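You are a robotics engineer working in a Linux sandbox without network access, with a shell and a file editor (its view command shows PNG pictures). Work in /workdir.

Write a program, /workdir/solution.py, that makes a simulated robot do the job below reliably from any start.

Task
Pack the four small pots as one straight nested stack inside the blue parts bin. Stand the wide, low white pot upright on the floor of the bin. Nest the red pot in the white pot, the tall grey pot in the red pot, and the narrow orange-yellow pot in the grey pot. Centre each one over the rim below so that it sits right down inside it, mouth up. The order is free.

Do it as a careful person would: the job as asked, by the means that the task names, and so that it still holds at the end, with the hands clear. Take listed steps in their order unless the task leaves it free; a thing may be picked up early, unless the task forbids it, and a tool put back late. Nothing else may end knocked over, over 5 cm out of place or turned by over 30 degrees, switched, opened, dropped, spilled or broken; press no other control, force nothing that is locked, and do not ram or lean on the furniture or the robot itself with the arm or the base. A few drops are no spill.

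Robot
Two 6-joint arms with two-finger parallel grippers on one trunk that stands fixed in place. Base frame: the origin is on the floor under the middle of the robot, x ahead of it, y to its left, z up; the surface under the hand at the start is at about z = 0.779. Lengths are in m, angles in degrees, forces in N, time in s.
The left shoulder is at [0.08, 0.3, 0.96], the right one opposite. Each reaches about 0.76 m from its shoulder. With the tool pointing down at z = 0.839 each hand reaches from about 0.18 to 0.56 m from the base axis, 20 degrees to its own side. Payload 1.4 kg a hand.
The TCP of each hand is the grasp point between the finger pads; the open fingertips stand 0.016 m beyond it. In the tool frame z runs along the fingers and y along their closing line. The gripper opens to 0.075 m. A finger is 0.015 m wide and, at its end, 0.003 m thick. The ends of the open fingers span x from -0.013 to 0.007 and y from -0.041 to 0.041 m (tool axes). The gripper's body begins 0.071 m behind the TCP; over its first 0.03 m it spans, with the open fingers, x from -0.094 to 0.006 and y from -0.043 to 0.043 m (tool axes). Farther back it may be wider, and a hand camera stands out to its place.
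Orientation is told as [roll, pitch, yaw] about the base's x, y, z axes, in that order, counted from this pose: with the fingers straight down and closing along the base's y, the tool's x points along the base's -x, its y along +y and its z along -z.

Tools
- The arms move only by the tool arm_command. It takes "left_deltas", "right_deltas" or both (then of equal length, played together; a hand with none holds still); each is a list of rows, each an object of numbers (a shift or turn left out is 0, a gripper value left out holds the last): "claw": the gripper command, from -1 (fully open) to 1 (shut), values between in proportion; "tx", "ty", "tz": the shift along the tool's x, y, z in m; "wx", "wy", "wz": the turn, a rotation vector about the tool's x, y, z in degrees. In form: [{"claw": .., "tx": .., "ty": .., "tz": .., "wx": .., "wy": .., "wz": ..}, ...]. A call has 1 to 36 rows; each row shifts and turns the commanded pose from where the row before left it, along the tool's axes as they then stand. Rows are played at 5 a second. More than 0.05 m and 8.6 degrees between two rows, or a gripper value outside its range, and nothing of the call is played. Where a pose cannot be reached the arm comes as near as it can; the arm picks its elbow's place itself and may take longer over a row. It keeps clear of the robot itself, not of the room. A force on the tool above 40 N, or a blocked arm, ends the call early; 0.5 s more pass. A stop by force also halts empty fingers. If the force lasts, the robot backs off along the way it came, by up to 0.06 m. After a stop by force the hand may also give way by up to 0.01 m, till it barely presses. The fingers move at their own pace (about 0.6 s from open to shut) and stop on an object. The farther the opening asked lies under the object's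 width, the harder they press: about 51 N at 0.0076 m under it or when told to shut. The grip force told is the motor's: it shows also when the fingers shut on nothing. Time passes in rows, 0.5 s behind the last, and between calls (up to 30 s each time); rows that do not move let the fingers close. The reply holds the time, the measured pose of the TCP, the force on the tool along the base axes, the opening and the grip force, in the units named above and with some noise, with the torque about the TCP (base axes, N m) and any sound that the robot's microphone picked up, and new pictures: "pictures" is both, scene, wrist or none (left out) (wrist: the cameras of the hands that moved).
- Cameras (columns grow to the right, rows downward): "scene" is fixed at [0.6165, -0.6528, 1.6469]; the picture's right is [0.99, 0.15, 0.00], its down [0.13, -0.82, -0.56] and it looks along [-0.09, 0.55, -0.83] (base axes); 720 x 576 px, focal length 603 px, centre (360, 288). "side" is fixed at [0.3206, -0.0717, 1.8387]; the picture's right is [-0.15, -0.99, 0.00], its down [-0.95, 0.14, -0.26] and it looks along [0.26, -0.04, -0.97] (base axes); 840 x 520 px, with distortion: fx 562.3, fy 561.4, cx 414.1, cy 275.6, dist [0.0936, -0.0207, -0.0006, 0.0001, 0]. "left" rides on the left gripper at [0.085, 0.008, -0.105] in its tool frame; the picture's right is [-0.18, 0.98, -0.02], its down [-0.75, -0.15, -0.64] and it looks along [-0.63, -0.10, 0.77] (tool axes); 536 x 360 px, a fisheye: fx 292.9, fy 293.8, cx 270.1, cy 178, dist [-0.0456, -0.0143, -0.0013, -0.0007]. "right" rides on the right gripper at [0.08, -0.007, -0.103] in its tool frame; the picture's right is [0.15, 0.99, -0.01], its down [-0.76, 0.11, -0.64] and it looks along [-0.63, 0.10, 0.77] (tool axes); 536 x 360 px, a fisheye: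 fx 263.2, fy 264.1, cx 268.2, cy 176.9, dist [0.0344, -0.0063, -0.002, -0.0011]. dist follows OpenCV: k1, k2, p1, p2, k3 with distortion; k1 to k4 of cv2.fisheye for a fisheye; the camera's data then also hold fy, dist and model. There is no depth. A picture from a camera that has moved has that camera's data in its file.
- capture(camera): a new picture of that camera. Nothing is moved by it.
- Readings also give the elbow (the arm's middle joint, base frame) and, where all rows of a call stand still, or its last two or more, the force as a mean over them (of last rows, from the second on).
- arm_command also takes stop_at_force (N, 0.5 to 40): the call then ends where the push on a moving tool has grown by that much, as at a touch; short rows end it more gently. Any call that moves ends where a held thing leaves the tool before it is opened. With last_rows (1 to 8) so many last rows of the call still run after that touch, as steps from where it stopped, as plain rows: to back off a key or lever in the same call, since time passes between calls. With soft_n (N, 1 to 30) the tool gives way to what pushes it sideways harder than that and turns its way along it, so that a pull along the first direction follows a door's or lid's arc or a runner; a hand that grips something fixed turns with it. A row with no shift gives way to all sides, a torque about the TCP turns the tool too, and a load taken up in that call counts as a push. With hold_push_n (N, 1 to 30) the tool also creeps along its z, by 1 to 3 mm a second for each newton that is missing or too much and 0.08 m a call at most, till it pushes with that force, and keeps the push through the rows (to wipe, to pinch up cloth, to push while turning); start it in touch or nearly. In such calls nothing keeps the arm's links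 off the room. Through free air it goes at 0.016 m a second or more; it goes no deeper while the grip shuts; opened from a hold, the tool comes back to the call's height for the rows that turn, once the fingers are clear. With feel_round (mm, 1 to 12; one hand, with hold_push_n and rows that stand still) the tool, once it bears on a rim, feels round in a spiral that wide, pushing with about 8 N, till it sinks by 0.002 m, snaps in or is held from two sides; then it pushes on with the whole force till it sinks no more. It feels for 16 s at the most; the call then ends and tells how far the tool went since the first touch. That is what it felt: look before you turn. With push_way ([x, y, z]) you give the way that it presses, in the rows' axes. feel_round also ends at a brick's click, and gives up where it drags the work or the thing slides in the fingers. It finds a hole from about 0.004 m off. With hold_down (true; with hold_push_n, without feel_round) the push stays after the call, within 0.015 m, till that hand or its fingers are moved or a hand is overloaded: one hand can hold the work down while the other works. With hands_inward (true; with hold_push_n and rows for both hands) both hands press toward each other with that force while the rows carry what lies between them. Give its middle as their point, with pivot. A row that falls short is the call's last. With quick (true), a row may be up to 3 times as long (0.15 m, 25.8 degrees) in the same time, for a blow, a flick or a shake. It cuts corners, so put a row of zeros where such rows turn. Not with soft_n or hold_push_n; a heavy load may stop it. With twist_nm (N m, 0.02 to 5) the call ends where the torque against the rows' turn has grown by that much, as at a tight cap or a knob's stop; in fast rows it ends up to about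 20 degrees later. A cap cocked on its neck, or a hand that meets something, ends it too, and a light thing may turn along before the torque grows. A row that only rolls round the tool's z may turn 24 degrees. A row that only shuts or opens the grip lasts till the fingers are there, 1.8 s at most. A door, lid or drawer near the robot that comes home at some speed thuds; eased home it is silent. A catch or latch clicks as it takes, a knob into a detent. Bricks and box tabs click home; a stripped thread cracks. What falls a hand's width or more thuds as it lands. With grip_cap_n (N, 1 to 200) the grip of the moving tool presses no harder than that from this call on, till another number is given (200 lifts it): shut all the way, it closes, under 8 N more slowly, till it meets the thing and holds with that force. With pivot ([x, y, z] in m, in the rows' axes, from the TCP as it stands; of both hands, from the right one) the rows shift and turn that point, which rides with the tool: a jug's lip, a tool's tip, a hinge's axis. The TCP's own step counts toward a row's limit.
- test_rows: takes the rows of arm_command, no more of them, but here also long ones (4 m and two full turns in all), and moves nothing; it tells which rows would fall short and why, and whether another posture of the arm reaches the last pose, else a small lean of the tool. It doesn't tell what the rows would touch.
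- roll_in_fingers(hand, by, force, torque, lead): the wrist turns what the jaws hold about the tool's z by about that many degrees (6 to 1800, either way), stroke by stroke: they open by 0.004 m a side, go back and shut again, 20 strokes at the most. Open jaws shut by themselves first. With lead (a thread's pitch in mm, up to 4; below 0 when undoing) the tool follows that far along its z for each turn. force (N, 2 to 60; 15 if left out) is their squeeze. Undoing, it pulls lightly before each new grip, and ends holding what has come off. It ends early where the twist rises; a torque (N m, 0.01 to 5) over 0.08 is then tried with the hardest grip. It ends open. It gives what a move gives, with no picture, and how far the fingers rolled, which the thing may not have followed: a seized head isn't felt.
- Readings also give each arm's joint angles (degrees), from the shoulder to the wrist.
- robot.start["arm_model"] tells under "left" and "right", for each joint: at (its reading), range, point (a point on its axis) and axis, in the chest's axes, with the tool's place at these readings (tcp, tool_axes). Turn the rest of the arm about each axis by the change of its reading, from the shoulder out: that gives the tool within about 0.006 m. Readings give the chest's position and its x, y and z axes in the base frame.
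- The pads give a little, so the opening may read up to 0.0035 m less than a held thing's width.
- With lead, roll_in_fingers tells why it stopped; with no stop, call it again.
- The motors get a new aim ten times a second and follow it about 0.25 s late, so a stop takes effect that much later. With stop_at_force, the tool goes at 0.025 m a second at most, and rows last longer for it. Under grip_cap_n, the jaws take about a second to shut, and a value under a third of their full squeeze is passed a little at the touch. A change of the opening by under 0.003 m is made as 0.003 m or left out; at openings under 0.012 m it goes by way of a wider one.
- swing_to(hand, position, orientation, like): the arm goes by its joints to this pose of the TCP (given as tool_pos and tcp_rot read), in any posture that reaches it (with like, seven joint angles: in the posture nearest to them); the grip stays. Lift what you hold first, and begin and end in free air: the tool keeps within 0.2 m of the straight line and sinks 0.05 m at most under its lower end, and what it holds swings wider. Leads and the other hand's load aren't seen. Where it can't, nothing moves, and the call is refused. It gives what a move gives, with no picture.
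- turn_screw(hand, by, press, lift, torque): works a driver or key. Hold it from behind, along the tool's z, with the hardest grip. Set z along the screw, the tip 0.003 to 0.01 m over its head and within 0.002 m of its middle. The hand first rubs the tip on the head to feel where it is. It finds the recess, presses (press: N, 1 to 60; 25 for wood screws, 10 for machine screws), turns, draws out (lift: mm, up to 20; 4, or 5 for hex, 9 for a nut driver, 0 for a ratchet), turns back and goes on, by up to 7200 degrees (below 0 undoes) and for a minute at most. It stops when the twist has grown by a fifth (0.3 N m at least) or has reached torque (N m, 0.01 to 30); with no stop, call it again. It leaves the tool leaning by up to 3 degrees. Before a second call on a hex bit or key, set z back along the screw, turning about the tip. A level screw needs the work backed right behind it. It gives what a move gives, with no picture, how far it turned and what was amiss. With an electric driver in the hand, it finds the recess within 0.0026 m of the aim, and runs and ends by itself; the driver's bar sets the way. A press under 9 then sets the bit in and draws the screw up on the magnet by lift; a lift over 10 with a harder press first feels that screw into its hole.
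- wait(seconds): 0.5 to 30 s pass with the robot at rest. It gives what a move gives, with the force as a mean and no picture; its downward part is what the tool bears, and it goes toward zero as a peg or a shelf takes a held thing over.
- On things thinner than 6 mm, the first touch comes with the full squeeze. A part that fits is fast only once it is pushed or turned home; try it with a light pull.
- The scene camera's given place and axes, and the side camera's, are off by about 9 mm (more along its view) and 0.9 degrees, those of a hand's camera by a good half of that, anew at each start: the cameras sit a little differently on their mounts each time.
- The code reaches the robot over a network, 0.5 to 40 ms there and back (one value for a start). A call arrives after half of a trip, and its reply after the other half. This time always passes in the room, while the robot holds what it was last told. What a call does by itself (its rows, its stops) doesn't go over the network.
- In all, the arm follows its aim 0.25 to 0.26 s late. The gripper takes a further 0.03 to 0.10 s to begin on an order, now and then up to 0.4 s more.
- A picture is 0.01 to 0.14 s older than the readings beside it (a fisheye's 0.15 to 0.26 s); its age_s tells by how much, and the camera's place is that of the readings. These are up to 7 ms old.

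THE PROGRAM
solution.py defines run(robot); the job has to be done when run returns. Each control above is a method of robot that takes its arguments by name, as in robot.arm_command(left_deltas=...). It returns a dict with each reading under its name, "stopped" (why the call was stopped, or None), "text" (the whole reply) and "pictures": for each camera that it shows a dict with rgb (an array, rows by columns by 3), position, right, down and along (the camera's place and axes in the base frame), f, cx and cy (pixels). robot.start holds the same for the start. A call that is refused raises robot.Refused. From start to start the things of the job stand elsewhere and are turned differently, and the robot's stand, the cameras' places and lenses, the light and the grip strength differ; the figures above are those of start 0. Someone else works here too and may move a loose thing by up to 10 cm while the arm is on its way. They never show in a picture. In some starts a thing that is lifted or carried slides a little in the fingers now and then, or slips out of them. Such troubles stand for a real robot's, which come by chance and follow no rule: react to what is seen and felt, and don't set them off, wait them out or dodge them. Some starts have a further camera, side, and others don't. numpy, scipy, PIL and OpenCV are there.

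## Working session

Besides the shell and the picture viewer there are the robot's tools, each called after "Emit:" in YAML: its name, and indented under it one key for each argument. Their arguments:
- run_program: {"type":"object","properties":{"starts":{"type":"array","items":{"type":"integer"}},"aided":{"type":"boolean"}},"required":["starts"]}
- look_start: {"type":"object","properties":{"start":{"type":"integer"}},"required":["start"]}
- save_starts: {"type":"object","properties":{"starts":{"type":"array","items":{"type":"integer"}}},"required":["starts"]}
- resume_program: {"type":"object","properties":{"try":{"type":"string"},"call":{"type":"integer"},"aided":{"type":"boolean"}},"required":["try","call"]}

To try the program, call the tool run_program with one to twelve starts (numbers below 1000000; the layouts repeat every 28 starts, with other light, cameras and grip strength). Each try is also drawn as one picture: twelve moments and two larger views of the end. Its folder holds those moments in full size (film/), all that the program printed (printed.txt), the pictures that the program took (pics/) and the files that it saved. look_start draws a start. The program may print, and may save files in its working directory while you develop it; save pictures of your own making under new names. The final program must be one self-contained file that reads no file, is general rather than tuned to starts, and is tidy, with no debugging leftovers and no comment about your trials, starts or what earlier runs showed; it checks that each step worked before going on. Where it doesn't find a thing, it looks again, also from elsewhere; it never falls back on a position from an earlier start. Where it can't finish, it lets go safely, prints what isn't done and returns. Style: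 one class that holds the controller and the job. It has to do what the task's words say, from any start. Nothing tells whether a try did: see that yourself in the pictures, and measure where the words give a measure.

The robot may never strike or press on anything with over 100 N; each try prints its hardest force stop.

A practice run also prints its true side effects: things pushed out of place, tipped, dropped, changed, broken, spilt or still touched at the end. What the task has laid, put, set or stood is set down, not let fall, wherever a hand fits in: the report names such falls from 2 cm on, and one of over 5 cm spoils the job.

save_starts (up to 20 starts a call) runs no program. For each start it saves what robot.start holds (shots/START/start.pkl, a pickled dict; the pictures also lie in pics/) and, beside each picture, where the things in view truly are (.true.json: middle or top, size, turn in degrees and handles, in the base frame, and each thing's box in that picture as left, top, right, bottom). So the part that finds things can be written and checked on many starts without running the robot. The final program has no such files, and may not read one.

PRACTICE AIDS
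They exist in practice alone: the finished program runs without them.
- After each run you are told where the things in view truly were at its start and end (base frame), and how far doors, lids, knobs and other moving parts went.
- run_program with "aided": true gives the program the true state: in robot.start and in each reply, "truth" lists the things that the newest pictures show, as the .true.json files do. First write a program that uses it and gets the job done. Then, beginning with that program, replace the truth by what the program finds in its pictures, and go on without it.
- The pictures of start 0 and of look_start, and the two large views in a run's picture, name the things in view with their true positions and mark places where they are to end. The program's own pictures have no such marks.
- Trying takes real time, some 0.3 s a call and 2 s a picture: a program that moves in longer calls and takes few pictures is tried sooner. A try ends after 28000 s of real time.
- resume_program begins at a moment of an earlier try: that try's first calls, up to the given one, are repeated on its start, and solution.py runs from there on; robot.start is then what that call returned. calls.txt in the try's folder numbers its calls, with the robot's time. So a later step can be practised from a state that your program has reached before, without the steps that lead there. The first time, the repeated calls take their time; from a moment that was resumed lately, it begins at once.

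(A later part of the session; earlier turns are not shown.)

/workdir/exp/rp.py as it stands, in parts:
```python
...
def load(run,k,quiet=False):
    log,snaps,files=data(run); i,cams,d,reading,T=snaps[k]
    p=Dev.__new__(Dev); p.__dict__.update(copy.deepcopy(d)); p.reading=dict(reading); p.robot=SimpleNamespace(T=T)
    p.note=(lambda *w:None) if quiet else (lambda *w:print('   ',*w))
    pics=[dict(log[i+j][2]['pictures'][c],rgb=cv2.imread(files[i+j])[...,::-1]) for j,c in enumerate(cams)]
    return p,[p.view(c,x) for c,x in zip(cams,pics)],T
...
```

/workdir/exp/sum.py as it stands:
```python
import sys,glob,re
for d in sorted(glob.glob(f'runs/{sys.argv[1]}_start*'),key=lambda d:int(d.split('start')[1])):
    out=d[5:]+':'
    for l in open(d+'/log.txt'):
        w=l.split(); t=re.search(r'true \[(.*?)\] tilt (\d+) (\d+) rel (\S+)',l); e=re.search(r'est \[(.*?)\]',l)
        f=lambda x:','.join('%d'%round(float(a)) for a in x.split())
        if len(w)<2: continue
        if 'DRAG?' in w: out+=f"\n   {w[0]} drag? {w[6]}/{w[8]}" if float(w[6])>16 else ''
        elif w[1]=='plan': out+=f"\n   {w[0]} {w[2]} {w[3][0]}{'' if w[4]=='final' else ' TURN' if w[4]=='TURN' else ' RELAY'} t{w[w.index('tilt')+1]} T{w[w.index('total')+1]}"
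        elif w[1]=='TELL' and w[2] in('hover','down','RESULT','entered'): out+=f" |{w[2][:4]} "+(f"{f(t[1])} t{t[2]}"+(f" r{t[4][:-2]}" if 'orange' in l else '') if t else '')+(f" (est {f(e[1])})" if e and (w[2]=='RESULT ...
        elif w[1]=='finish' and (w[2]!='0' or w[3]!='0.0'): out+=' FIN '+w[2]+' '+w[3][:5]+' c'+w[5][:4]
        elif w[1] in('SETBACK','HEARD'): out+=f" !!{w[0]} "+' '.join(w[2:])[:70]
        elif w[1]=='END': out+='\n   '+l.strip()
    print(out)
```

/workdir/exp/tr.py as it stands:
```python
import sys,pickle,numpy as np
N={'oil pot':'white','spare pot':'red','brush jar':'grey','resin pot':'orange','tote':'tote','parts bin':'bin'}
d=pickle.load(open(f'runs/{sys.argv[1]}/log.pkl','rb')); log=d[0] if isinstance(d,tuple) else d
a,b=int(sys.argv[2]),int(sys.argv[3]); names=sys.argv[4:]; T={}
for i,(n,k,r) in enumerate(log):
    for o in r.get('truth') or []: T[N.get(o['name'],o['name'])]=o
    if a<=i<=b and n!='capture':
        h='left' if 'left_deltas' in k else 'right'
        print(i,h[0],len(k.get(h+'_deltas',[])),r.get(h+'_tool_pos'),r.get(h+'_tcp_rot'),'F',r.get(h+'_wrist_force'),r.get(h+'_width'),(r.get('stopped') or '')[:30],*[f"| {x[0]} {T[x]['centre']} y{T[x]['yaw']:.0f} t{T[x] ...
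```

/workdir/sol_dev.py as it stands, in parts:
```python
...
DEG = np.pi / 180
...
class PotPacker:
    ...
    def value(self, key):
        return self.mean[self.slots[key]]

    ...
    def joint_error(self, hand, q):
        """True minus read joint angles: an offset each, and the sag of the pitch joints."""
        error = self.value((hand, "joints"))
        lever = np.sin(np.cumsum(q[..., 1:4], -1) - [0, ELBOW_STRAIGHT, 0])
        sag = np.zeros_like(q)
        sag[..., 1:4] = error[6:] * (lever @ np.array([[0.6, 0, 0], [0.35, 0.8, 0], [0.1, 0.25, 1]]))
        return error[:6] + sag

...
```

```bash
cd /workdir && python3 exp/sum.py 020 | cut -c1-330
```

```text
020_start24:
   #10 white l t37 T1.0 |hove -17,2,136 t1 |hove -22,2,27 t1 |down -20,2,6 t1 |RESU -23,4,2 t0 (est -22,4,3)
   #51 red r t43 T0.9 |hove 1,-3,55 t1 |ente 0,-3,34 t1 |down 0,0,4 t0 |RESU 0,0,4 t0 (est 0,0,5)
   #98 grey r t69 T3.5 !!#116 stopped in row 5 (right hand): the held thing left the tool; the comma |RESU 0,0,4 t0 (est 0,0,4)
   #130 grey r t65 T3.3 |hove 2,0,77 t1 |ente -1,0,47 t2 |down 1,1,23 t1 |RESU 2,1,23 t2 (est 2,1,23)
   #179 drag? 45.7/6.0 |RESU 2,1,23 t2 (est 2,1,23)
   #204 drag? 75.7/6.1 !!#216 the fingers did not get round the orange pot |RESU 2,1,23 t2 (est 2,1,23)
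   #228 drag? 98.0/9.0 !!#242 the fingers did not get round the orange pot |RESU 2,1,23 t2 (est 2,1,23)
   #254 drag? 167.7/12.0 !!#267 the fingers did not get round the orange pot |RESU 2,1,23 t2 (est 2,1,23)
   #279 drag? 139.8/13.9 !!#291 the fingers did not get round the orange pot |RESU 2,1,23 t2 (est 2,1,23)
   #303 drag? 201.5/17.9 |RESU 2,1,23 t2 (est 2,1,22)
   #330 drag? 234.8/18.0 !!#343 the fingers did not get round the orange pot |RESU 2,1,23 t2 (est 2,1,23)
   #355 drag? 369.7/18.5 |RESU 2,1,23 t2 (est 2,1,23)
   #381 drag? 347.4/18.5 |RESU 2,1,23 t2 (est 2,1,23)
   #405 drag? 333.4/18.5 !!#420 the fingers did not get round the orange pot |RESU 2,1,23 t2 (est 3,1,22)
   #432 drag? 252.0/21.2 |RESU 2,1,23 t2 (est 2,1,23)
   #456 drag? 425.0/21.4 |RESU 2,1,23 t2 (est 2,1,23)
   #480 drag? 432.1/21.4 |RESU 2,1,23 t2 (est 2,1,23)
   #504 drag? 390.4/21.3 |RESU 2,1,23 t2 (est 2,1,22)
   #527 drag? 463.0/21.2 |RESU 2,1,23 t2 (est 3,1,22)
   #552 drag? 255.4/21.0 |RESU 2,1,23 t2 (est 2,1,22)
   #575 drag? 416.0/21.3 |RESU 2,1,23 t2 (est 2,1,23)
   #600 drag? 302.3/21.0 |RESU 2,1,23 t2 (est 3,1,22)
   #622 drag? 362.3/21.1 |RESU 2,1,23 t2 (est 3,1,22)
   #648 drag? 551.2/21.2
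   #668 END cpu 213 pics 326 clock 1002
020_start26:
   #10 white l RELAY t37 T6.6 |hove 4,214,24 t0 |down 0,213,-1 t1
   #38 white r t31 T1.9 |hove 15,11,135 t1 |hove 14,8,27 t1 |down 17,8,5 t5 |RESU 18,8,2 t0 (est 17,10,3)
   #75 red r t37 T1.4 |hove -1,1,57 t1 |ente -1,0,34 t1 |down 0,0,6 t0 |RESU 0,0,4 t0 (est 0,0,4)
   #120 grey r t69 T3.6 |hove -1,1,76 t0 |ente -1,1,51 t0 |down -1,0,24 t0 |RESU -1,0,23 t0 (est 1,0,25)
   #166 drag? 34.5/5.8 |RESU -1,0,23 t0 (est 0,-1,27)
   #189 orange l t72 T5.3 |hove -1,-1,120 t1 r0 |ente -1,0,93 t2 r0 |down 0,1,43 t0 r0 |RESU 0,0,20 t1 r0 (est 0,0,24)
   #233 END cpu 115 pics 128 clock 326
020_start84:
   #10 white r t31 T1.0 |hove -18,1,142 t1 |hove -18,-3,32 t1 |down -18,-2,6 t1 |RESU -18,-2,4 t0 (est -18,-2,5)
   #49 red r t48 T1.3 |hove 0,0,56 t0 |ente 0,-1,34 t0 |down 0,-1,6 t0 |RESU 0,0,4 t0 (est 0,0,4)
   #94 grey r t57 T2.5 !!#100 the grey pot is no longer where it was |RESU 0,0,4 t0 (est 0,0,4)
   #112 grey r t61 T3.0 |hove 0,-1,76 t1 |ente 1,0,54 t1 |down 0,1,26 t1 |RESU 0,1,24 t1 (est 1,0,25)
   #161 orange r t72 T7.2 |hove 1,-1,111 t2 r1 |ente 1,0,90 t2 r1 |down 1,1,58 t1 r1 |RESU 0,1,20 t1 r1 (est 0,1,21)
   #206 END cpu 73 pics 114 clock 263
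020_start85:
   #10 white r t37 T3.7 |hove 13,6,137 t1 |hove 13,4,26 t1 |down 16,5,2 t1 |RESU 17,6,1 t0 (est 17,6,3)
   #52 red r t37 T1.8 |hove -1,-1,59 t1 |ente -1,-2,33 t1 |down -1,0,5 t0 |RESU 0,0,4 t0 (est 0,0,5)
   #102 grey r t65 T3.7 |hove 0,3,75 t0 |ente -1,0,50 t0 |down -1,0,24 t0 |RESU -1,0,24 t0 (est 0,0,25)
   #149 orange l t72 T5.3 |hove 1,1,111 t1 r11 |ente 1,1,90 t1 r11 |down 0,1,48 t2 r10 |RESU 0,0,20 t1 r0 (est 0,1,20)
   #192 END cpu 73 pics 106 clock 251
020_start86:
   #10 white l t23 T0.4 |hove 6,-11,136 t2 |hove 9,-13,27 t1 |down 13,-10,3 t2 |RESU 13,-10,2 t0 (est 15,-10,4)
   #47 red l t30 T0.7 |hove -2,-1,58 t1 |ente -1,-1,34 t1 |down 0,0,4 t0 |RESU 0,0,4 t0 (est 0,0,4)
   #94 grey l t57 T2.1 |hove 0,-1,78 t0 |ente -1,-2,52 t1 |down 0,0,24 t1 |RESU 0,0,24 t1 (est 0,0,23)
   #148 orange l t43 T1.1 |hove 1,-1,115 t1 r-4 |ente -1,-2,92 t1 r-4 |down 1,-1,44 t1 r-4 |RESU 0,0,20 t1 r-1 (est 1,0,22)
   #189 END cpu 71 pics 106 clock 228
020_start88:
   #10 white l t43 T4.9 FIN 18 0.0 c4.94 |hove 1,-23,133 t8 |hove -4,-25,39 t3 |down -5,-27,10 t15 |RESU -5,-27,2 t0 (est -5,-27,3)
   #49 red r t37 T1.2 |hove 0,-2,55 t1 |ente 0,-3,33 t1 |down 0,0,5 t0 |RESU 0,0,3 t0 (est 0,0,4)
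   #95 grey r t69 T3.6 |hove 2,2,81 t1 |ente -2,-1,52 t1 |down 1,1,24 t1 |RESU 1,1,25 t1 (est 1,1,23) |RESU 1,1,25 t1 (est 1,1,25)
   #166 orange l t72 T6.6 |hove 0,-1,115 t2 r8 |ente 0,-1,91 t2 r8 |down 0,0,47 t1 r8 |RESU 0,0,21 t1 r1 (est 1,1,21)
   #212 END cpu 74 pics 114 clock 290
020_start98:
   #10 white l t67tip T12.3 |hove -34,3,137 t5 |hove -31,7,32 t1 |down -34,8,4 t0 |RESU -34,8,4 t0 (est -34,8,4)
   #53 red r t37 T0.7 |hove 2,0,55 t1 |ente 1,0,33 t1 |down 0,0,7 t0 |RESU 0,0,4 t0 (est 0,0,4)
   #105 grey r t43 T0.9 |hove -1,-1,76 t0 |ente 0,-2,56 t0 |down 0,0,24 t0 |RESU 0,0,24 t0 (est 1,-1,23)
   #155 orange r t65 T3.7 |hove -1,-1,116 t1 r-12 |ente -1,-3,92 t1 r-13 |down 0,-1,47 t1 r-13 |RESU 0,-1,39 t1 r-13 (est 0,-1,34)
   #197 orange l TURN t43 T1.5 !!#224 the fingers missed the orange pot |RESU 1,1,38 t4 r-11 (est 1,1,31)
   #232 END cpu 70 pics 114 clock 306
020_start99:
   #10 white l t57 T8.3 FIN 18 0.0 c8.20 |hove -19,-9,135 t2 |hove -16,-12,39 t3 |down -20,-13,11 t16 |RESU -20,-11,2 t0 (est -20,-11,4)
   #48 red l t57 T11.9 FIN 0 0.009 c6.00 |hove -1,1,51 t1 |ente 1,0,37 t2 |down 1,1,13 t3 |RESU 1,0,4 t0 (est 0,0,4)
   #93 grey r RELAY t69 T10.6 |hove -140,-150,21 t1 |down -141,-150,-5 t1 |RESU 1,0,4 t0 (est 0,0,4)
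   #131 grey l t65 T3.2 |hove 0,0,72 t1 |ente -1,0,52 t1 |down 0,0,25 t1 |RESU 0,0,23 t0 (est 0,1,22)
   #182 orange l t69 T3.4 |hove 0,2,114 t1 r-11 |ente 0,2,94 t0 r-10 |down 0,1,45 t1 r-11 |RESU 0,0,21 t1 r-1 (est 1,1,23)
   #221 END cpu 66 pics 120 clock 269
020_start100:
   #10 white l RELAY t48 T7.5 |hove -78,201,26 t1 |down -75,198,2 t0
   #39 white r t23 T2.2 |hove 0,3,139 t4 |hove 2,2,32 t1 |down 0,2,7 t4 |RESU -2,1,6 t0 (est -2,0,6)
   #82 red r t37 T0.8 !!#86 the red pot is no longer where it was |RESU -2,1,6 t0 (est -2,0,6)
   #98 red r t37 T0.9 |hove 0,2,54 t1 |ente 0,1,33 t1 |down 0,0,6 t1 |RESU 0,0,4 t0 (est -1,0,4)
   #152 grey r t43 T1.1 |hove 0,1,75 t0 |ente 0,0,53 t0 |down -1,-1,26 t0 |RESU -1,-1,24 t1 (est 1,0,23)
   #212 orange l t77 T10.3 |hove 0,-2,119 t0 r7 |ente -1,0,90 t1 r7 |down 0,0,45 t1 r7 |RESU 0,0,20 t1 r1 (est 0,0,25)
   #258 END cpu 96 pics 139 clock 331
020_start104:
   #10 white l t61 T19.8 FIN 32 0.009 c18.0 |hove -11,8,138 t12 |hove -13,7,63 t7 |down -17,18,27 t30 |RESU -18,-5,3 t0 (est -19,-4,5)
   #51 red r RELAY t37 T30.2 |hove -161,-106,23 t1 |down -162,-104,-3 t1 |RESU -18,-5,3 t0 (est -19,-4,5)
   #81 red l t61 T25.3 FIN 0 0.018 c282. |hove 0,3,54 t1 |ente 0,2,25 t0 |down 1,0,20 t2 |RESU 0,0,4 t0 (est 0,0,5)
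   #137 grey r RELAY t48 T9.0 |hove -164,-81,18 t4 |down -159,-80,-6 t5 |RESU 0,0,4 t0 (est 0,0,5)
   #173 grey l t69 T3.6 |hove 0,0,70 t1 |ente -1,1,48 t2 |down 1,0,24 t1 |RESU 1,-1,24 t2 (est 0,0,24)
   #220 orange l t72 T4.4 !!#230 the fingers missed the orange pot |RESU 1,-1,24 t2 (est 0,0,24)
   #242 orange l t72 T5.1 |hove 2,-2,113 t2 r7 |ente 2,-2,89 t2 r7 |down 0,-1,46 t0 r7 |RESU 0,0,20 t2 r1 (est 1,-1,24)
   #284 END cpu 86 pics 154 clock 353
020_start108:
   #10 white l t37 T1.0 |hove -19,4,136 t1 |hove -22,3,30 t1 |down -21,0,3 t1 |RESU -21,0,2 t0 (est -21,1,3)
   #50 red r t43 T0.9 |hove 0,-1,56 t1 |ente 0,-1,34 t1 |down 0,0,4 t0 |RESU 0,0,4 t0 (est 0,0,4)
   #98 grey r t69 T3.5 |hove -1,3,76 t0 |ente -2,2,53 t1 |down 1,1,25 t1 |RESU 1,1,23 t1 (est 1,1,24)
   #148 drag? 25.8/5.7 |RESU 1,1,23 t1 (est 1,1,24)
   #168 orange l t72 T6.4 |hove 2,3,116 t1 r-5 |ente 2,2,94 t1 r-5 |down 1,0,46 t1 r-5 |RESU 0,0,20 t2 r-2 (est 1,1,21)
   #214 END cpu 69 pics 114 clock 283
020_start110:
   #10 white l RELAY t37 T6.5 |hove 0,214,24 t1 |down -4,215,-1 t0
   #40 white r t31 T1.8 |hove 14,9,135 t1 |hove 15,7,28 t1 |down 17,9,3 t2 |RESU 18,9,2 t0 (est 18,10,4)
   #79 red r t37 T1.3 |hove 0,0,57 t1 |ente -2,-1,32 t1 |down 0,0,5 t0 |RESU 0,0,4 t0 (est 0,0,4)
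   #123 grey r t65 T3.5 |hove 0,0,77 t1 |ente 0,0,53 t1 |down 0,0,25 t1 |RESU 1,0,24 t1 (est 1,0,23)
   #171 drag? 31.8/5.7 |RESU 1,0,24 t1 (est 0,-1,24)
   #194 orange l t75 T7.8 |hove 2,-3,116 t1 r8 |ente 1,-2,93 t1 r8 |down 1,1,48 t1 r8 |RESU 0,1,21 t2 r0 (est 2,0,20)
   #239 END cpu 118 pics 128 clock 333
```

```bash
cd /workdir && awk -F'[# ]' '$2>=172 && $2<=270' runs/020_start24/log.txt | grep -v " fit " | cut -c1-220 | head -110; python3 exp/tr.py 020_start24 170 270 orange | head -60
```

```text
#174   chk bin sc+ si+ le+ ri+ err [ 1.3 -7.2  0.1] tilt 0.0/0
#174 gauge grey [-2. -0.  0.] [114 131 144 146 129  97  85  80  72  72  65  59  54  52  49  44  43  46  47  45  36  36  40  46  50  50  47  43]
#174   chk grey sc+ si. le+ ri+ err [ 0.7 -6.6  1. ] tilt 2.1/2
#174 TELL RESULT -0.0006651668230375218 grey est [ 1.8  0.9 22.9] true [ 2.  1. 23.] tilt 2 0 rel -4.0 red [0.553, 0.024, 0.831] F [-5.2, 2.6, -2.6] w 0.0749 q [-29.  39.  53.  65.  -1.   1.]
#175 LOOK 28 ('scene', 'side', 'left', 'right') survey step
#179   chk bin sc+ si+ le+ ri+ err [ 1.7 -7.3 -0.1] tilt 0.0/0
#179   chk orange sc+ si+ le+ ri. err [  1.5 -11.4  -0.2] tilt 0.0/0
#179 edge 5.867011501618208 -3.5 0.42242588893206606 deepest 0.4191224679949706
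#179 plan orange left DRAG? pick 45.7 hook 6.0
#180 LOOK 29 ('left', 'scene', 'side') approach drag
#183   chk orange le+ sc+ si+ err [  2.6 -11.8  -0.7] tilt 0.0/0
#183 settle [ 21.5   0.7 -22.9]
#184 settle [-3.8  2.5 -6.7]
#185 settle [-4.2  1.5 -7.2]
#185 LOOK 30 ('left',) approach drag
#186   chk orange le+ err [  5.  -11.1  -0.7] tilt 0.0/0
#186 settle [-1.6  2.3 -7.9]
#187 settle [-0.6  1.4 -0.4]
#187 settle [ 18.8  -6.5 -15.8]
#188 settle [ -5.4   1.3 -10.8]
#189 settle [-4.   0.5 -5.1]
#190 settle [-3.2  1.2 -5.2]
#190 settle [-3.2  1.2 -8.2]
#191 settle [ -5.    1.1 -12.4]
#192 settle [ -6.1   1.2 -15.8]
#195 LOOK 31 ('scene', 'side', 'left', 'right') inspect step
#199   chk bin sc+ si+ le+ ri+ err [ 1.6 -8.2 -0.6] tilt 0.0/0
#199 gauge grey [-0. -0.  0.] [110 131 140 150 136 107  93  87  80  80  73  67  64  59  57  53  52  47  48  48  47  37  40  45  52  53  52  49]
#199   chk grey sc+ si. le+ ri+ err [ 0.8 -7.4  0.8] tilt 2.1/2
#199 TELL RESULT -0.0002814162326751912 grey est [ 2.   0.9 23.4] true [ 2.  1. 23.] tilt 2 0 rel -4.0 red [0.553, 0.024, 0.831] F [5.1, -1.3, 1.3] w 0.0749 q [-29.  40.  52.  67.  -1.   1.]
#200 LOOK 32 ('scene', 'side', 'left', 'right') survey step
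#204   chk bin sc+ si+ le+ ri+ err [ 2.3 -7.9 -0.8] tilt 0.0/0
#204   chk orange sc+ si+ le+ ri. err [  2.3 -12.   -0.8] tilt 0.0/0
#204 edge 5.9074978555378905 -3.5 0.4224258889320662 deepest 0.4191224679949706
#204 plan orange left DRAG? pick 75.7 hook 6.1
#205 LOOK 33 ('left', 'scene', 'side') approach drag
#208   chk orange le+ sc+ si+ err [  3.1 -12.1  -1.3] tilt 0.0/0
#208 settle [ 18.2   0.7 -21. ]
#209 settle [-4.8  2.2 -8.6]
#210 settle [-4.2  1.2 -7.7]
#210 LOOK 34 ('left',) approach drag
#211   chk orange le+ err [  4.6 -11.5  -1.3] tilt 0.0/0
#211 settle [-2.6  2.  -8. ]
#212 settle [-3.4  0.8 -8. ]
#213 settle [-4.   0.3 -8. ]
#213 settle [ 15.5  -7.5 -23.3]
#214 settle [-5.1  3.  -9.5]
#215 settle [-2.5  1.2 -1.9]
#216 settle [ -4.7   1.6 -10.9]
#216 SETBACK the fingers did not get round the orange pot
#217 settle [-15.2   6.1  36.5]
#218 settle [-2.9  1.3 -6.5]
#219 LOOK 35 ('scene', 'side', 'left', 'right') inspect step
#223   chk bin sc+ si+ le+ ri+ err [ 2.  -8.8 -1. ] tilt 0.0/0
#223 gauge grey [ 2. -0.  0.] [115 134 143 149 136 110  97  87  85  85  77  71  70  64  60  58  54  51  53  53  49  41  43  47  52  54  54  49]
#223   chk grey sc+ si. le+ ri+ err [ 1.3 -8.1 -0.1] tilt 2.3/2
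#223 TELL RESULT -0.0007429893195118886 grey est [ 2.  1. 23.] true [ 2.  1. 23.] tilt 2 0 rel -4.0 red [0.553, 0.024, 0.831] F [4.6, -3.0, 1.5] w 0.0749 q [-29.  39.  53.  67.  -1.   1.]
#224 LOOK 36 ('scene', 'side', 'left', 'right') survey step
#228   chk bin sc+ si+ le+ ri+ err [ 2.6 -8.3 -1.2] tilt 0.0/0
#228   chk orange sc+ si+ le+ ri. err [  2.7 -12.4  -1.3] tilt 0.0/0
#228 edge 5.924644596703415 -3.5 0.4224258889320662 deepest 0.4191224679949706
#228 plan orange left DRAG? pick 98.0 hook 9.0
#229 LOOK 37 ('left', 'scene', 'side') approach drag
#232   chk orange le+ sc+ si+ err [  3.3 -12.4  -1.7] tilt 0.0/0
#232 settle [ 17.3  -2.7 -19.4]
#233 settle [-4.5  1.2 -9.4]
#234 settle [-3.8  0.8 -8. ]
#234 LOOK 38 ('left',) approach drag
#235   chk orange le+ err [  4.6 -15.6  -1.7] tilt 0.0/0
#235 settle [-2.4 -2.6 -8.1]
#236 settle [4.8 1.5 8.5]
#237 settle [-3.5 -0.6 -4.9]
#238 settle [-2.3  0.3 -4.1]
#239 settle [ 0.2  0.5 -0.4]
#239 settle [ 18.2 -11.6 -14.7]
#240 settle [-4.2  3.5 -8.8]
#241 settle [-3.1 -0.8 -4.6]
#242 settle [ -4.2   1.6 -10.1]
#242 SETBACK the fingers did not get round the orange pot
#243 settle [-14.1   9.4  35.6]
#244 settle [-3.   3.  -7.9]
#245 LOOK 39 ('scene', 'side', 'left', 'right') inspect step
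#249   chk bin sc+ si+ le+ ri+ err [ 2.3 -9.  -1.5] tilt 0.0/0
#249 gauge grey [ 2. -0.  0.] [111 130 140 145 137 107  89  84  80  76  71  65  62  58  54  50  46  44  46  47  44  35  33  36  44  48  49  47]
#249   chk grey sc+ si. le+ ri+ err [ 1.6 -8.4 -0.3] tilt 2.4/2
#249 TELL RESULT -0.0005569022280388358 grey est [ 2.   0.9 23.2] true [ 2.  1. 23.] tilt 2 0 rel -4.0 red [0.553, 0.024, 0.831] F [1.2, 0.1, -1.3] w 0.0749 q [-29.  39.  52.  66.  -1.   1.]
#250 LOOK 40 ('scene', 'side', 'left', 'right') survey step
#254   chk bin sc+ si+ le+ ri+ err [ 2.9 -8.6 -1.6] tilt 0.0/0
#254   chk orange sc+ si+ le+ ri. err [  3.2 -12.7  -1.8] tilt 0.0/0
#254 edge 5.90436658950016 -3.5 0.4224258889320662 deepest 0.4191224679949706
#254 plan orange left DRAG? pick 167.7 hook 12.0
#255 LOOK 41 ('left', 'scene', 'side') approach drag
#258   chk orange le+ sc+ si+ err [  3.5 -12.3  -2. ] tilt 0.0/0
#258 settle [ 17.5   3.4 -19.1]
#259 settle [-5.2  2.2 -7.7]
#260 settle [-3.8  1.3 -5.8]
#261 settle [-2.9  0.9 -5.7]
#261 LOOK 42 ('left',) approach drag
#262   chk orange le+ err [  5.3 -11.8  -2. ] tilt 0.0/0
#262 settle [-0.9  1.6 -5.1]
#263 settle [ -6.5   2.2 -11.9]
#264 settle [-4.4  0.  -8.6]
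#265 settle [-4.3  1.3 -9.1]
#265 settle [ 15.7  -5.2 -24.5]
#266 settle [ -6.1   2.  -11.5]
#267 settle [ -5.2   0.7 -14. ]
#267 SETBACK the fingers did not get round the orange pot
#268 settle [-15.6   5.   36.5]
#269 settle [-3.7  1.8 -4.8]
#270 LOOK 43 ('scene', 'side', 'left', 'right') inspect step
170 l 14 [0.4841, 0.0642, 0.9768] [0.9, -22.6, -30.1] F [-5.2, 2.6, -2.6] 0.0749  | o [0.815, 0.155, 0.828] y-76 t0
175 l 14 [0.2503, 0.1928, 1.0153] [-0.3, -40.8, -29.3] F [1.5, -0.3, 1.0] 0.0749  | o [0.815, 0.155, 0.828] y-76 t0
180 l 24 [0.7317, 0.1875, 0.8778] [52.5, 0.4, -111.3] F [-6.8, 1.0, 0.5] 0.0749  | o [0.815, 0.155, 0.828] y-76 t0
184 l 6 [0.7563, 0.1853, 0.8621] [52.5, 0.9, -111.1] F [-6.6, 0.4, -0.1] 0.0749  | o [0.815, 0.155, 0.828] y-76 t0
185 l 4 [0.7565, 0.1861, 0.8625] [52.6, 0.9, -111.0] F [1.7, 0.2, -0.9] 0.0749  | o [0.815, 0.155, 0.828] y-76 t0
187 l 4 [0.7552, 0.1869, 0.8551] [51.5, 0.5, -110.9] F [-6.9, 0.5, 0.5] 0.0749  | o [0.815, 0.155, 0.828] y-76 t0
188 l 6 [0.7791, 0.1787, 0.8505] [53.0, 0.6, -110.9] F [-7.6, 2.3, 0.6] 0.0749  | o [0.815, 0.155, 0.828] y-76 t0
189 l 5 [0.7775, 0.1794, 0.8449] [52.6, 0.7, -110.8] F [-0.6, -0.2, -0.1] 0.0749  | o [0.815, 0.155, 0.828] y-76 t0
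190 l 4 [0.7765, 0.1786, 0.845] [52.7, 0.7, -110.8] F [8.3, -1.3, -2.3] 0.0749  | o [0.815, 0.155, 0.828] y-76 t0
191 l 4 [0.7783, 0.1786, 0.8492] [53.3, 0.8, -110.8] F [6.2, -0.7, -1.1] 0.0749  | o [0.815, 0.155, 0.828] y-76 t0
192 l 5 [0.7793, 0.1785, 0.8526] [53.5, 1.3, -111.1] F [-3.9, 0.5, -0.8] 0.0749  | o [0.815, 0.155, 0.828] y-76 t0
193 l 31 [0.7427, 0.1853, 0.8474] [52.2, 0.9, -110.9] F [7.5, -2.1, -1.3] 0.0749  | o [0.815, 0.155, 0.828] y-76 t0
194 l 11 [0.7469, 0.1848, 0.8847] [53.0, 0.9, -110.6] F [2.7, -0.7, -2.1] 0.0749  | o [0.815, 0.155, 0.828] y-76 t0
195 l 16 [0.4838, 0.0681, 0.9774] [1.3, -21.7, -29.9] F [5.1, -1.3, 1.3] 0.0749  | o [0.815, 0.155, 0.828] y-76 t0
200 l 14 [0.2497, 0.1924, 1.012] [-0.3, -40.7, -29.3] F [2.4, -0.2, 1.4] 0.0749  | o [0.815, 0.155, 0.828] y-76 t0
205 l 24 [0.7357, 0.1874, 0.8757] [52.5, 0.5, -111.4] F [-6.1, 0.9, 0.4] 0.0749  | o [0.815, 0.155, 0.828] y-76 t0
209 l 6 [0.758, 0.1855, 0.8637] [52.8, 0.9, -111.1] F [-8.3, 1.0, 0.6] 0.0749  | o [0.815, 0.155, 0.828] y-76 t0
210 l 4 [0.7571, 0.1864, 0.8628] [52.7, 0.7, -111.0] F [-3.0, 0.1, -0.8] 0.0749  | o [0.815, 0.155, 0.828] y-76 t0
212 l 4 [0.7577, 0.1874, 0.8628] [52.7, 0.8, -110.9] F [-7.9, 1.5, 0.7] 0.0749  | o [0.815, 0.155, 0.828] y-76 t0
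213 l 4 [0.7581, 0.1878, 0.8628] [53.0, 1.0, -110.7] F [3.7, -1.5, -0.4] 0.0749  | o [0.815, 0.155, 0.828] y-76 t0
214 l 6 [0.7784, 0.177, 0.8494] [52.8, 1.0, -111.1] F [-6.1, 1.0, 2.2] 0.0749  | o [0.815, 0.155, 0.828] y-76 t0
215 l 4 [0.7754, 0.1787, 0.8419] [52.3, 0.7, -110.7] F [3.2, 0.0, -1.2] 0.0749  | o [0.815, 0.155, 0.828] y-76 t0
216 l 4 [0.7776, 0.1782, 0.8508] [53.1, 1.0, -110.9] F [8.9, -1.2, -0.8] 0.0749  | o [0.815, 0.155, 0.828] y-76 t0
217 l 2 [0.7776, 0.1782, 0.8508] [53.1, 1.0, -110.9] F [7.9, -1.2, -1.2] 0.0749  | o [0.815, 0.155, 0.828] y-76 t0
218 l 7 [0.7646, 0.1827, 0.8935] [53.7, 1.3, -111.1] F [8.1, -2.1, -0.8] 0.0749  | o [0.815, 0.155, 0.828] y-76 t0
219 l 16 [0.4815, 0.0675, 0.9776] [1.2, -21.6, -29.9] F [4.6, -3.0, 1.5] 0.0749  | o [0.815, 0.155, 0.828] y-76 t0
224 l 14 [0.2481, 0.192, 1.0116] [-0.4, -40.7, -29.1] F [2.0, 1.0, 2.0] 0.0749  | o [0.815, 0.155, 0.828] y-76 t0
229 l 24 [0.7451, 0.203, 0.8716] [55.5, 0.2, -123.1] F [-7.8, -0.1, 1.1] 0.0749  | o [0.815, 0.155, 0.828] y-76 t0
233 l 6 [0.7664, 0.1988, 0.8619] [55.8, 0.5, -122.9] F [-7.4, 1.5, 0.8] 0.0749  | o [0.815, 0.155, 0.828] y-76 t0
234 l 4 [0.7654, 0.199, 0.8605] [55.7, 0.5, -122.7] F [8.0, -0.6, -1.3] 0.0749  | o [0.815, 0.155, 0.828] y-76 t0
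236 l 4 [0.7577, 0.1948, 0.844] [53.7, -0.6, -122.8] F [-6.4, 1.9, 1.4] 0.0749  | o [0.815, 0.155, 0.828] y-76 t0
237 l 4 [0.7659, 0.1968, 0.8573] [55.3, 0.5, -122.7] F [-5.5, 1.0, -0.1] 0.0749  | o [0.815, 0.155, 0.828] y-76 t0
238 l 4 [0.7646, 0.1958, 0.8565] [55.6, 0.6, -122.8] F [8.4, -1.7, -3.0] 0.0749  | o [0.815, 0.155, 0.828] y-76 t0
239 l 4 [0.7618, 0.1954, 0.8529] [54.4, 0.0, -122.8] F [-0.1, -0.4, -1.5] 0.0749  | o [0.815, 0.155, 0.828] y-76 t0
240 l 6 [0.7843, 0.1803, 0.8473] [55.6, 0.2, -123.1] F [-7.6, 1.5, 0.9] 0.0749  | o [0.815, 0.155, 0.828] y-76 t0
241 l 4 [0.783, 0.1845, 0.8431] [55.3, 0.4, -122.6] F [6.9, -0.9, -1.8] 0.0749  | o [0.815, 0.155, 0.828] y-76 t0
242 l 4 [0.7842, 0.182, 0.8486] [56.0, 0.8, -122.9] F [4.7, -0.2, -1.4] 0.0749  | o [0.815, 0.155, 0.828] y-76 t0
243 l 2 [0.7842, 0.182, 0.8486] [56.0, 0.8, -122.9] F [4.4, -0.7, -1.0] 0.0749  | o [0.815, 0.155, 0.828] y-76 t0
244 l 7 [0.7724, 0.1882, 0.8918] [56.9, 1.1, -122.9] F [8.8, -1.5, -0.8] 0.0749  | o [0.815, 0.155, 0.828] y-76 t0
245 l 17 [0.4842, 0.0652, 0.9827] [1.4, -22.8, -30.0] F [1.2, 0.1, -1.3] 0.0749  | o [0.815, 0.155, 0.828] y-76 t0
250 l 14 [0.2503, 0.1931, 1.0124] [-0.6, -41.2, -29.1] F [1.2, -0.5, 1.7] 0.0749  | o [0.815, 0.155, 0.828] y-76 t0
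255 l 24 [0.7337, 0.1801, 0.8736] [52.6, 0.5, -107.2] F [-7.4, 0.7, 1.3] 0.0749  | o [0.815, 0.155, 0.828] y-76 t0
259 l 6 [0.756, 0.181, 0.8626] [53.1, 1.1, -107.0] F [-11.0, 2.4, 0.7] 0.0749  | o [0.815, 0.155, 0.828] y-76 t0
260 l 4 [0.7544, 0.1818, 0.8608] [52.9, 0.8, -106.5] F [7.0, -2.7, -1.1] 0.0749  | o [0.815, 0.155, 0.828] y-76 t0
261 l 4 [0.7534, 0.182, 0.8607] [52.7, 1.1, -106.9] F [4.7, -2.1, -1.2] 0.0749  | o [0.815, 0.155, 0.828] y-76 t0
263 l 4 [0.7588, 0.1813, 0.8675] [53.4, 1.0, -107.0] F [-16.8, 3.5, 0.6] 0.0749  | o [0.815, 0.155, 0.828] y-76 t0
264 l 5 [0.7565, 0.1833, 0.8642] [52.8, 0.9, -106.7] F [5.9, -2.1, -1.9] 0.0749  | o [0.815, 0.155, 0.828] y-76 t0
265 l 4 [0.7563, 0.1821, 0.8647] [52.9, 0.9, -106.9] F [8.1, -2.0, -0.7] 0.0749  | o [0.815, 0.155, 0.828] y-76 t0
266 l 6 [0.778, 0.1747, 0.852] [53.3, 1.0, -106.9] F [-12.9, 2.9, 1.9] 0.0749  | o [0.815, 0.155, 0.828] y-76 t0
267 l 5 [0.777, 0.1759, 0.8545] [53.2, 1.0, -106.6] F [-2.3, 0.8, -0.8] 0.0749  | o [0.815, 0.155, 0.828] y-76 t0
268 l 2 [0.777, 0.1759, 0.8546] [53.2, 1.0, -106.6] F [-1.9, -0.1, -0.6] 0.0749  | o [0.815, 0.155, 0.828] y-76 t0
269 l 7 [0.7646, 0.1788, 0.8956] [53.7, 1.0, -106.6] F [7.8, -1.4, -0.7] 0.0749  | o [0.815, 0.155, 0.828] y-76 t0
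270 l 17 [0.4828, 0.0679, 0.976] [1.2, -21.5, -29.9] F [4.9, -2.3, 0.3] 0.0749  | o [0.815, 0.155, 0.828] y-76 t0
```

```bash
cd /workdir && awk -F'[# ]' '$2>=188' runs/020_start98/log.txt | cut -c1-260 | head -90
```

```text
#188 settle [-0.2 -1.7 -0.9]
#188 TELL down orange est [ 0.4  0.9 44.5] true [ 0. -1. 47.] tilt 1 2 rel -13.0 grey [0.554, 0.0, 0.856] F [-0.5, -0.3, 1.3] w 0.0645 q [ 32.  30. 101. -15.   1.   0.]
#189 settle [ 0.  0. 30.]
#190 settle [-0.8  0.9  0.4]
#192 LOOK 31 ('scene', 'side', 'left', 'right') inspect step
#196 fit scene bin 0.91 150 0.87
#196 fit side bin 0.94 114 0.95
#196 fit left bin 0.89 171 0.82
#196 fit right bin 0.97 90 0.82
#196   chk bin sc+ si+ le+ ri+ err [-3.8  3.3  3. ] tilt 0.0/0
#196 gauge orange [-0. -0.  0.] [106 104 102 103 103 108 116 124 132 142 167 178 187 182 164 135 122 115 115 112 112 113 108 106 103 102 101  99]
#196 fit scene orange 0.64 55 0.61
#196 fit side orange 0.46 46 0.78
#196 fit left orange 0.66 70 0.54
#196 fit right orange 0.74 19 0.31
#196   chk orange sc+ si+ le+ ri+ err [-2.2  2.2 -0.5] tilt 1.2/1
#196 TELL RESULT 0.014566189012140685 orange est [ 0.3 -0.9 33.7] true [ 0. -1. 39.] tilt 1 2 rel -13.0 grey [0.554, 0.0, 0.856] F [-5.9, 3.9, -3.1] w 0.075 q [-32.  40.  55.  61.   1.   1.]
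#197 plan orange left TURN tilt 43 bare 0.0030 total 1.5
#198 LOOK 32 ('left', 'scene', 'side') approach pick
#201 fit left orange 0.74 96 0.58
#201 fit scene orange 0.55 33 0.36
#201 fit side orange 0.08 24 0.41
#201   chk orange le+ sc+ si. err [-5.2  9.8 -0.1] tilt 0.8/1
#201 settle [ -8.4   5.6 -14.9]
#202 settle [0.3 0.9 0.8]
#202 LOOK 33 ('left',) approach pick
#203 fit left orange 0.69 96 0.58
#203   chk orange le+ err [-6.8 10.8  0. ] tilt 0.9/1
#203 settle [-1.5  1.9  3. ]
#204 settle [ 2.2 -0.7  4.1]
#205 settle [-0.3  0.1 -2. ]
#205 settle [  0.1   0.2 -28. ]
#206 settle [ 0.1 -0.3 -0.8]
#207 TELL band orange est [ 0.5 -0.9 34. ] true [ 1.  0. 39.] tilt 2 3 rel -13.0 grey [0.555, 0.001, 0.855] F [1.5, -1.6, 1.8] w 0.046 q [-31.  36.  74.  24.   7.   9.]
#208 settle [ 0.  0. -3.]
#209 settle [ 0.4  0.3 -0.7]
#210 TELL band orange est [ 0.5 -0.9 34. ] true [ 3.  0. 39.] tilt 5 5 rel -13.0 grey [0.557, 0.003, 0.856] F [-1.8, 0.4, 1.4] w 0.046 q [-31.  36.  75.  23.   7.   9.]
#211 settle [ 0.  0. -3.]
#212 settle [-1.   0.9 -2.1]
#213 settle [-0.4  0.8 -1.1]
#214 TELL band orange est [ 0.5 -0.9 34. ] true [ 1.  1. 39.] tilt 5 5 rel -12.0 grey [0.559, 0.006, 0.856] F [2.9, -1.8, 1.0] w 0.046 q [-31.  36.  76.  22.   7.  10.]
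#215 settle [ 0.  0. -3.]
#216 settle [-1.7  1.1 -1.3]
#217 settle [-0.8  1.9 -1.1]
#218 settle [-0.  -0.7 -1.3]
#219 TELL band orange est [ 0.5 -0.9 34. ] true [ 2.  0. 38.] tilt 5 4 rel -12.0 grey [0.558, 0.007, 0.856] F [-5.4, 2.6, -1.4] w 0.046 q [-31.  36.  76.  22.   7.  10.]
#220 settle [ 0.  0. -3.]
#221 settle [-1.6  1.1 -0.4]
#222 settle [-1.1  1.1 -0.4]
#223 settle [-0.1  0.8 -1. ]
#224 SETBACK the fingers missed the orange pot
#225 settle [-10.4   8.9  39.6]
#226 settle [ 3.1 -0.8  2.3]
#227 LOOK 34 ('scene', 'side', 'left', 'right') inspect step
#231 fit scene bin 0.91 148 0.86
#231 fit side bin 0.96 112 0.94
#231 fit left bin 0.98 165 0.78
#231 fit right bin 0.97 90 0.82
#231   chk bin sc+ si+ le+ ri+ err [-5.4  3.   3.3] tilt 0.0/0
#231 gauge orange [ 6. -0.  0.] [ 99  96  98 106 111 112 117 130 145 169 183 171 149 116  96  89  97  97  97  96  90  93  89  89  86  84  78  76]
#231 fit scene orange 0.68 52 0.58
#231 fit side orange 0.45 46 0.78
#231 fit left orange 0.66 54 0.42
#231 fit right orange 0.7 17 0.29
#231   chk orange sc+ si+ le+ ri+ err [-3.5  0.5 -0.7] tilt 3.3/4
#231 TELL RESULT 0.012011900048947366 orange est [ 1.1  1.  31.1] true [ 1.  1. 38.] tilt 4 3 rel -11.0 grey [0.557, 0.006, 0.855] F [-9.7, 6.6, -5.5] w 0.075 q [-32.  40.  55.  61.   0.   1.]
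#232 END cpu 70 pics 114 clock 306
```

```bash
cd /workdir && python3 - <<'E'
import re,glob,collections
D=collections.defaultdict(list)
for f in sorted(glob.glob('runs/0[12][0-9]_*/log.txt')):
    if int(f[5:8])<14: continue
    g=None
    for l in open(f):
        if ' gauge ' in l:
            m=[int(x) for x in re.findall(r'\[(.*?)\]',l)[1].split()]; g=-6+2*max(range(len(m)),key=m.__getitem__)
        if 'TELL RESULT' in l and 'true' in l and 'None' not in l:
            w=l.split(); t=re.search(r'true \[(.*?)\]',l); z=float(t[1].split()[2]); n=w[4]
            if n=='white' or (f[5:16]=='020_start24' and int(w[0][1:])>180): continue
            D[n,z>30].append((round(float(w[3])*1e3,1),g,f[5:8]+':'+f[14:-8]))
for k,v in D.items():
    v.sort(); print(k,len(v)); print('  fit ',[a[0] for a in v]); print('  peak',[a[1] for a in v]); print('  ',v[:3],v[-4:])
E
cat exp/t5.py exp/mv.py
```

```text
('red', False) 46
  fit  [-1.6, -1.5, -0.7, -0.4, -0.4, -0.4, -0.2, -0.2, -0.2, -0.1, -0.1, -0.1, 0.0, -0.0, -0.0, 0.0, 0.1, 0.1, 0.1, 0.1, 0.1, 0.1, 0.2, 0.2, 0.2, 0.2, 0.2, 0.3, 0.3, 0.3, 0.3, 0.4, 0.4, 0.4, 0.5, 0.5, 0.6, 0.6, 0.6, 0.6, 0.7, 0.7, 0.7, 0.7, 0.8, 1.0]
  peak [-2, -4, -2, -2, -2, 0, -2, 0, 2, -2, 0, 0, -2, 0, 0, 0, -2, -2, 0, 0, 0, 0, -2, -2, 0, 0, 0, 0, 0, 0, 0, 0, 0, 0, 0, 0, 0, 0, 0, 0, -2, 0, 0, 0, 2, -2]
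   [(-1.6, -2, '014:25'), (-1.5, -4, '014:25'), (-0.7, -2, '014:23')] [(0.7, 0, '020:104'), (0.7, 0, '020:88'), (0.8, 2, '020:110'), (1.0, -2, '020:85')]
('grey', False) 100
  fit  [-3.0, -2.9, -2.9, -2.8, -2.8, -2.7, -2.7, -2.6, -2.6, -2.5, -2.4, -2.4, -2.3, -2.3, -2.2, -2.2, -2.2, -2.1, -2.1, -2.1, -2.1, -2.1, -2.0, -2.0, -1.9, -1.8, -1.7, -1.7, -1.6, -1.6, -1.5, -1.5, -1.5, -1.4, -1.4, -1.4, -1.4, -1.3, -1.3, -1.2, -1.2, -1.2, -1.1, -1.1, -1.1, -1.1, -1.0, -1.0, -1.0, -0.9, -0.8, -0.8, -0.7, -0.7, -0.6, -0.6, -0.6, -0.5, -0.5, -0.5, -0.5, -0.5, -0.5, -0.5, -0.4, -0.4, -0.4, -0.3, -0.3, -0.3, -0.2, -0.2, -0.2, -0.1, -0.0, 0.0, 0.0, 0.1, 0.1, 0.2, 0.3, 0.3, 0.3, 0.4, 0.5, 0.5, 1.0, 1.0, 1.2, 1.2, 1.2, 1.3, 1.4, 1.4, 1.4, 1.5, 1.8, 3.2, 3.3, 3.8]
  peak [-2, -2, -2, -2, -2, -4, -2, -4, -2, -2, -2, -2, -2, 0, -2, -2, -2, -2, -2, -2, -2, -2, -2, 0, 0, -2, -2, -2, -2, 0, -4, -2, 0, -4, -2, -2, -2, -2, 0, -2, -2, -2, -2, -2, 0, 0, -2, 0, 0, -2, -2, 0, 0, 0, -2, 0, 0, -2, -2, 0, 0, 0, 0, 0, 0, 0, 0, -2, -2, 0, -2, 0, 0, -2, 0, 0, 0, 0, 0, 0, 0, 0, 0, 0, 0, 2, -4, 0, -2, -2, 0, -2, -2, 0, 2, 2, 0, 0, 0, -2]
   [(-3.0, -2, '014:24'), (-2.9, -2, '014:24'), (-2.9, -2, '014:24')] [(1.8, 0, '020:85'), (3.2, 0, '018:26'), (3.3, 0, '018:26'), (3.8, -2, '020:26')]
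('orange', False) 31
  fit  [-2.0, -2.0, 0.0, -0.0, -0.0, -0.0, -0.0, -0.0, -0.0, 2.0, 2.0, 2.0, 2.0, 2.0, 2.0, 2.0, 2.0, 2.0, 2.0, 2.0, 2.0, 4.0, 4.0, 4.0, 4.0, 4.0, 4.0, 4.0, 6.0, 8.0, 8.0]
  peak [-4, -2, 0, 0, 0, 0, 0, 0, 0, 0, 2, 2, 2, 2, 2, 2, 2, 2, 2, 2, 2, 4, 4, 4, 4, 4, 4, 4, 4, 8, 8]
   [(-2.0, -4, '014:20'), (-2.0, -2, '014:32'), (0.0, 0, '014:23')] [(4.0, 4, '020:99'), (6.0, 4, '020:100'), (8.0, 8, '014:15'), (8.0, 8, '014:48')]
('orange', True) 4
  fit  [12.0, 14.6, 18.2, 19.2]
  peak [14, 18, 18, 20]
   [(12.0, 14, '020:98'), (14.6, 18, '020:98'), (18.2, 18, '018:26')] [(12.0, 14, '020:98'), (14.6, 18, '020:98'), (18.2, 18, '018:26'), (19.2, 20, '018:57')]
import sys,time; sys.path[:0]=['exp']
from rp import *
for d in sys.argv[1:]:
    for l in open(d+'/log.txt'):
        w=l.split()
        if len(w)>3 and w[1]=='LOOK' and w[-2]=='inspect' and int(w[0][1:])<300:
            p,views,T=load(d[5:],int(w[2]),True); L=[]; p.note=lambda *w:L.append(w)
            if '012_' in d: p.stack.append(list(POTS)[len(p.stack)])
            n=p.stack[-1]
            t=time.time(); p.track(views,'bin'); h=p.gauge(views,n); b=BELOW[n][0]
            g=[w for w in L if w[0]=='gauge'][0]; e=lambda k:(p.centre(k)-T[k]['centre'])*1e3
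            out=f"{d[5:]} {w[2]} {n} h={None if h is None else round(h*1e3)} shift {g[2][:2]} m{g[3].max()} {L[-1][2]} err/below {(e(n)-e(b)).round()} top/bin {(e(p.tallest())-e('bin')).round()} {time.time()-t:.0f}s"
            if n!='orange':
                p.stack_up(list(POTS)[len(p.stack)]); h=p.gauge(views,p.stack[-1]); out+=f" | absent: {h} {L[-1][2]}"
            print(out,flush=True)
import sys,pickle,numpy as np
np.set_printoptions(precision=1,suppress=True,linewidth=220)
D=180/np.pi
for i,h,path,aims,q,st in pickle.load(open(f'runs/{sys.argv[1]}/moves.pkl','rb')):
    if int(sys.argv[2])<=i<=int(sys.argv[3]): print(i,h[0],'goal',path[-1]*D,'step',(path[-1]-path[0])*D,'lead',(aims[-1]-path[-1])*D,'miss',(path[-1]-q)*D,st[-3:-1])
```

```bash
cd /workdir && export OMP_NUM_THREADS=1 && python3 - <<'E'
import sys; sys.path[:0]=['exp']
from rp import *
mv=pickle.load(open('runs/020_start24/moves.pkl','rb'))
np.set_printoptions(precision=1)
for i,h,path,aims,q,st in mv:
    if 180<=i<=218: print(i,'goal',path[-1]/DEG,'aim-goal',(aims[-1]-path[-1])/DEG,'q-aim',(q-aims[-1])/DEG,st[-2:])
p,v,T=load('020_start24',30,True)
print(p.value(('left','joints'))/DEG,p.joint_error('left',p.arms['left'].q)/DEG,p.value(('left','play'))*1e3)
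E
```

```text
180 goal [-11.   58.2  64.7   5.2   7.7  96.7] aim-goal [ 0.2  0.6 -0.4  0.4  0.3  0.3] q-aim [-0.5 -0.8 -1.1  1.  -0.3 -0.6] ['approach', 'travel']
184 goal [-10.9  66.8  50.8  11.    7.4  96.7] aim-goal [ 0.3  0.7 -0.1  0.1 -0.2  0.4] q-aim [-0.5 -0.5 -1.2  0.3  0.2 -0.3] ['settle', 'glide']
185 goal [-11.   66.4  51.6  10.5   7.3  96.7] aim-goal [ 0.4 -0.6  0.9 -0.7 -0.2 -0. ] q-aim [-0.5  1.1 -2.9  1.5  0.2  0.1] ['settle', 'glide']
187 goal [-10.9  67.4  49.8  11.5   7.4  96.7] aim-goal [ 0.4  0.5  1.4 -0.3  0.1 -0.2] q-aim [-0.5 -0.1 -2.5  1.3 -0.1 -0. ] ['settle', 'glide']
188 goal [-11.3  78.5  30.7  19.3   7.1  96.5] aim-goal [ 0.   0.5  0.  -0.1 -0.2 -0.1] q-aim [-0.   0.8 -4.2  1.9  0.3 -0.2] ['settle', 'glide']
189 goal [-11.4  77.8  32.4  18.3   7.   96.5] aim-goal [ 0.  -1.   1.  -0.9 -0.3  0.4] q-aim [ 0.   2.6 -5.   2.6  0.3 -0.5] ['settle', 'glide']
190 goal [-11.4  77.6  32.7  18.1   7.   96.5] aim-goal [-0.  -1.4  1.2 -1.1 -0.3  0.5] q-aim [-0.   2.3 -3.7  1.9  0.3 -0.7] ['settle', 'glide']
191 goal [-11.4  77.7  33.1  17.5   7.   96.5] aim-goal [ 0.1 -1.5  1.3 -1.2 -0.3  0.5] q-aim [-0.1  2.2 -4.6  2.3  0.3 -0.8] ['settle', 'glide']
192 goal [-11.4  77.7  33.3  17.4   7.   96.5] aim-goal [ 0.1 -1.5  1.4 -1.2 -0.3  0.6] q-aim [-0.1  2.4 -5.5  2.9  0.3 -0.3] ['settle', 'glide']
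193 goal [-11.4  63.6  60.2   4.7   7.   96.5] aim-goal [ 0.  -1.1  0.9 -0.8 -0.3 -0.2] q-aim [-0.1  1.6 -2.8  1.8  0.2  0.2] ['drag', 'glide']
194 goal [-11.5  61.5  56.5  10.1   6.9  96.5] aim-goal [ 0.1 -1.3 -0.2  0.  -0.2 -0.2] q-aim [-0.1  1.6 -1.6  0.6  0.  -0.1] ['drag', 'glide']
195 goal [-29.   38.6  54.3  65.2  -0.9   0.7] aim-goal [-0.2 -0.9  0.7  0.5  0.3 -0.3] q-aim [ 0.1  1.9 -3.1  1.1 -0.4  0.3] ['inspect', 'travel']
200 goal [-29.1 -40.  130.   50.   -0.   -0. ] aim-goal [-0.1 -1.   0.7  0.5  0.3 -0.3] q-aim [-0.2  0.9 -0.9 -0.9 -0.1  0.3] ['fold', 'travel']
205 goal [-11.   58.5  64.1   5.6   7.7  96.8] aim-goal [ 0.2  0.9 -0.7  0.5  0.3  0.3] q-aim [-0.4 -0.2 -2.1  1.2 -0.2 -0.5] ['approach', 'travel']
209 goal [-10.9  67.   50.6  11.    7.4  96.7] aim-goal [ 0.3  0.7 -0.4  0.2 -0.3  0.5] q-aim [-0.4 -0.5 -1.3  0.4  0.3 -0.4] ['settle', 'glide']
210 goal [-11.   66.6  51.2  10.6   7.3  96.7] aim-goal [ 0.4 -1.1  1.2 -0.8 -0.3 -0.1] q-aim [-0.4  1.5 -3.1  1.6  0.5  0.1] ['settle', 'glide']
212 goal [-10.9  67.1  50.3  11.1   7.4  96.8] aim-goal [ 0.4 -0.1  1.5 -1.2 -0.4  0.2] q-aim [-0.4  0.1 -2.7  1.4  0.4 -0.3] ['settle', 'glide']
213 goal [-10.9  67.1  50.4  11.    7.4  96.8] aim-goal [ 0.4 -0.5  1.6 -1.2 -0.4  0.3] q-aim [-0.4  0.6 -2.6  1.1  0.2 -0.4] ['settle', 'glide']
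214 goal [-11.3  77.9  32.   18.5   7.1  96.5] aim-goal [-0.1  0.7 -0.3  0.1 -0.2 -0. ] q-aim [-0.1  1.  -4.7  2.3  0.2  0.1] ['settle', 'glide']
215 goal [-11.4  77.3  33.3  17.7   7.   96.5] aim-goal [ 0.3 -1.3  1.4 -1.  -0.1 -0.2] q-aim [-0.4  2.6 -4.2  2.2 -0.  -0.1] ['settle', 'glide']
216 goal [-11.4  77.2  33.6  17.6   7.   96.5] aim-goal [ 0.4 -1.7  1.6 -1.2  0.3  0.4] q-aim [-0.4  2.6 -5.2  2.7 -0.4 -0.5] ['settle', 'glide']
218 goal [-11.2  67.1  43.9  16.3   7.1  96.6] aim-goal [ 0.3 -1.5  1.4 -1.   0.4  0.4] q-aim [-0.4  1.8 -2.9  1.6 -0.4 -0.2] ['settle', 'glide']
[-0.7 -0.  -0.5 -2.1  1.  -0.7  0.5 -0.1  0.9] [-0.7  0.4 -0.6 -1.4  1.  -0.7] [-2.7 -1.8 -0.   0.6 -4.6 -1.3]
```

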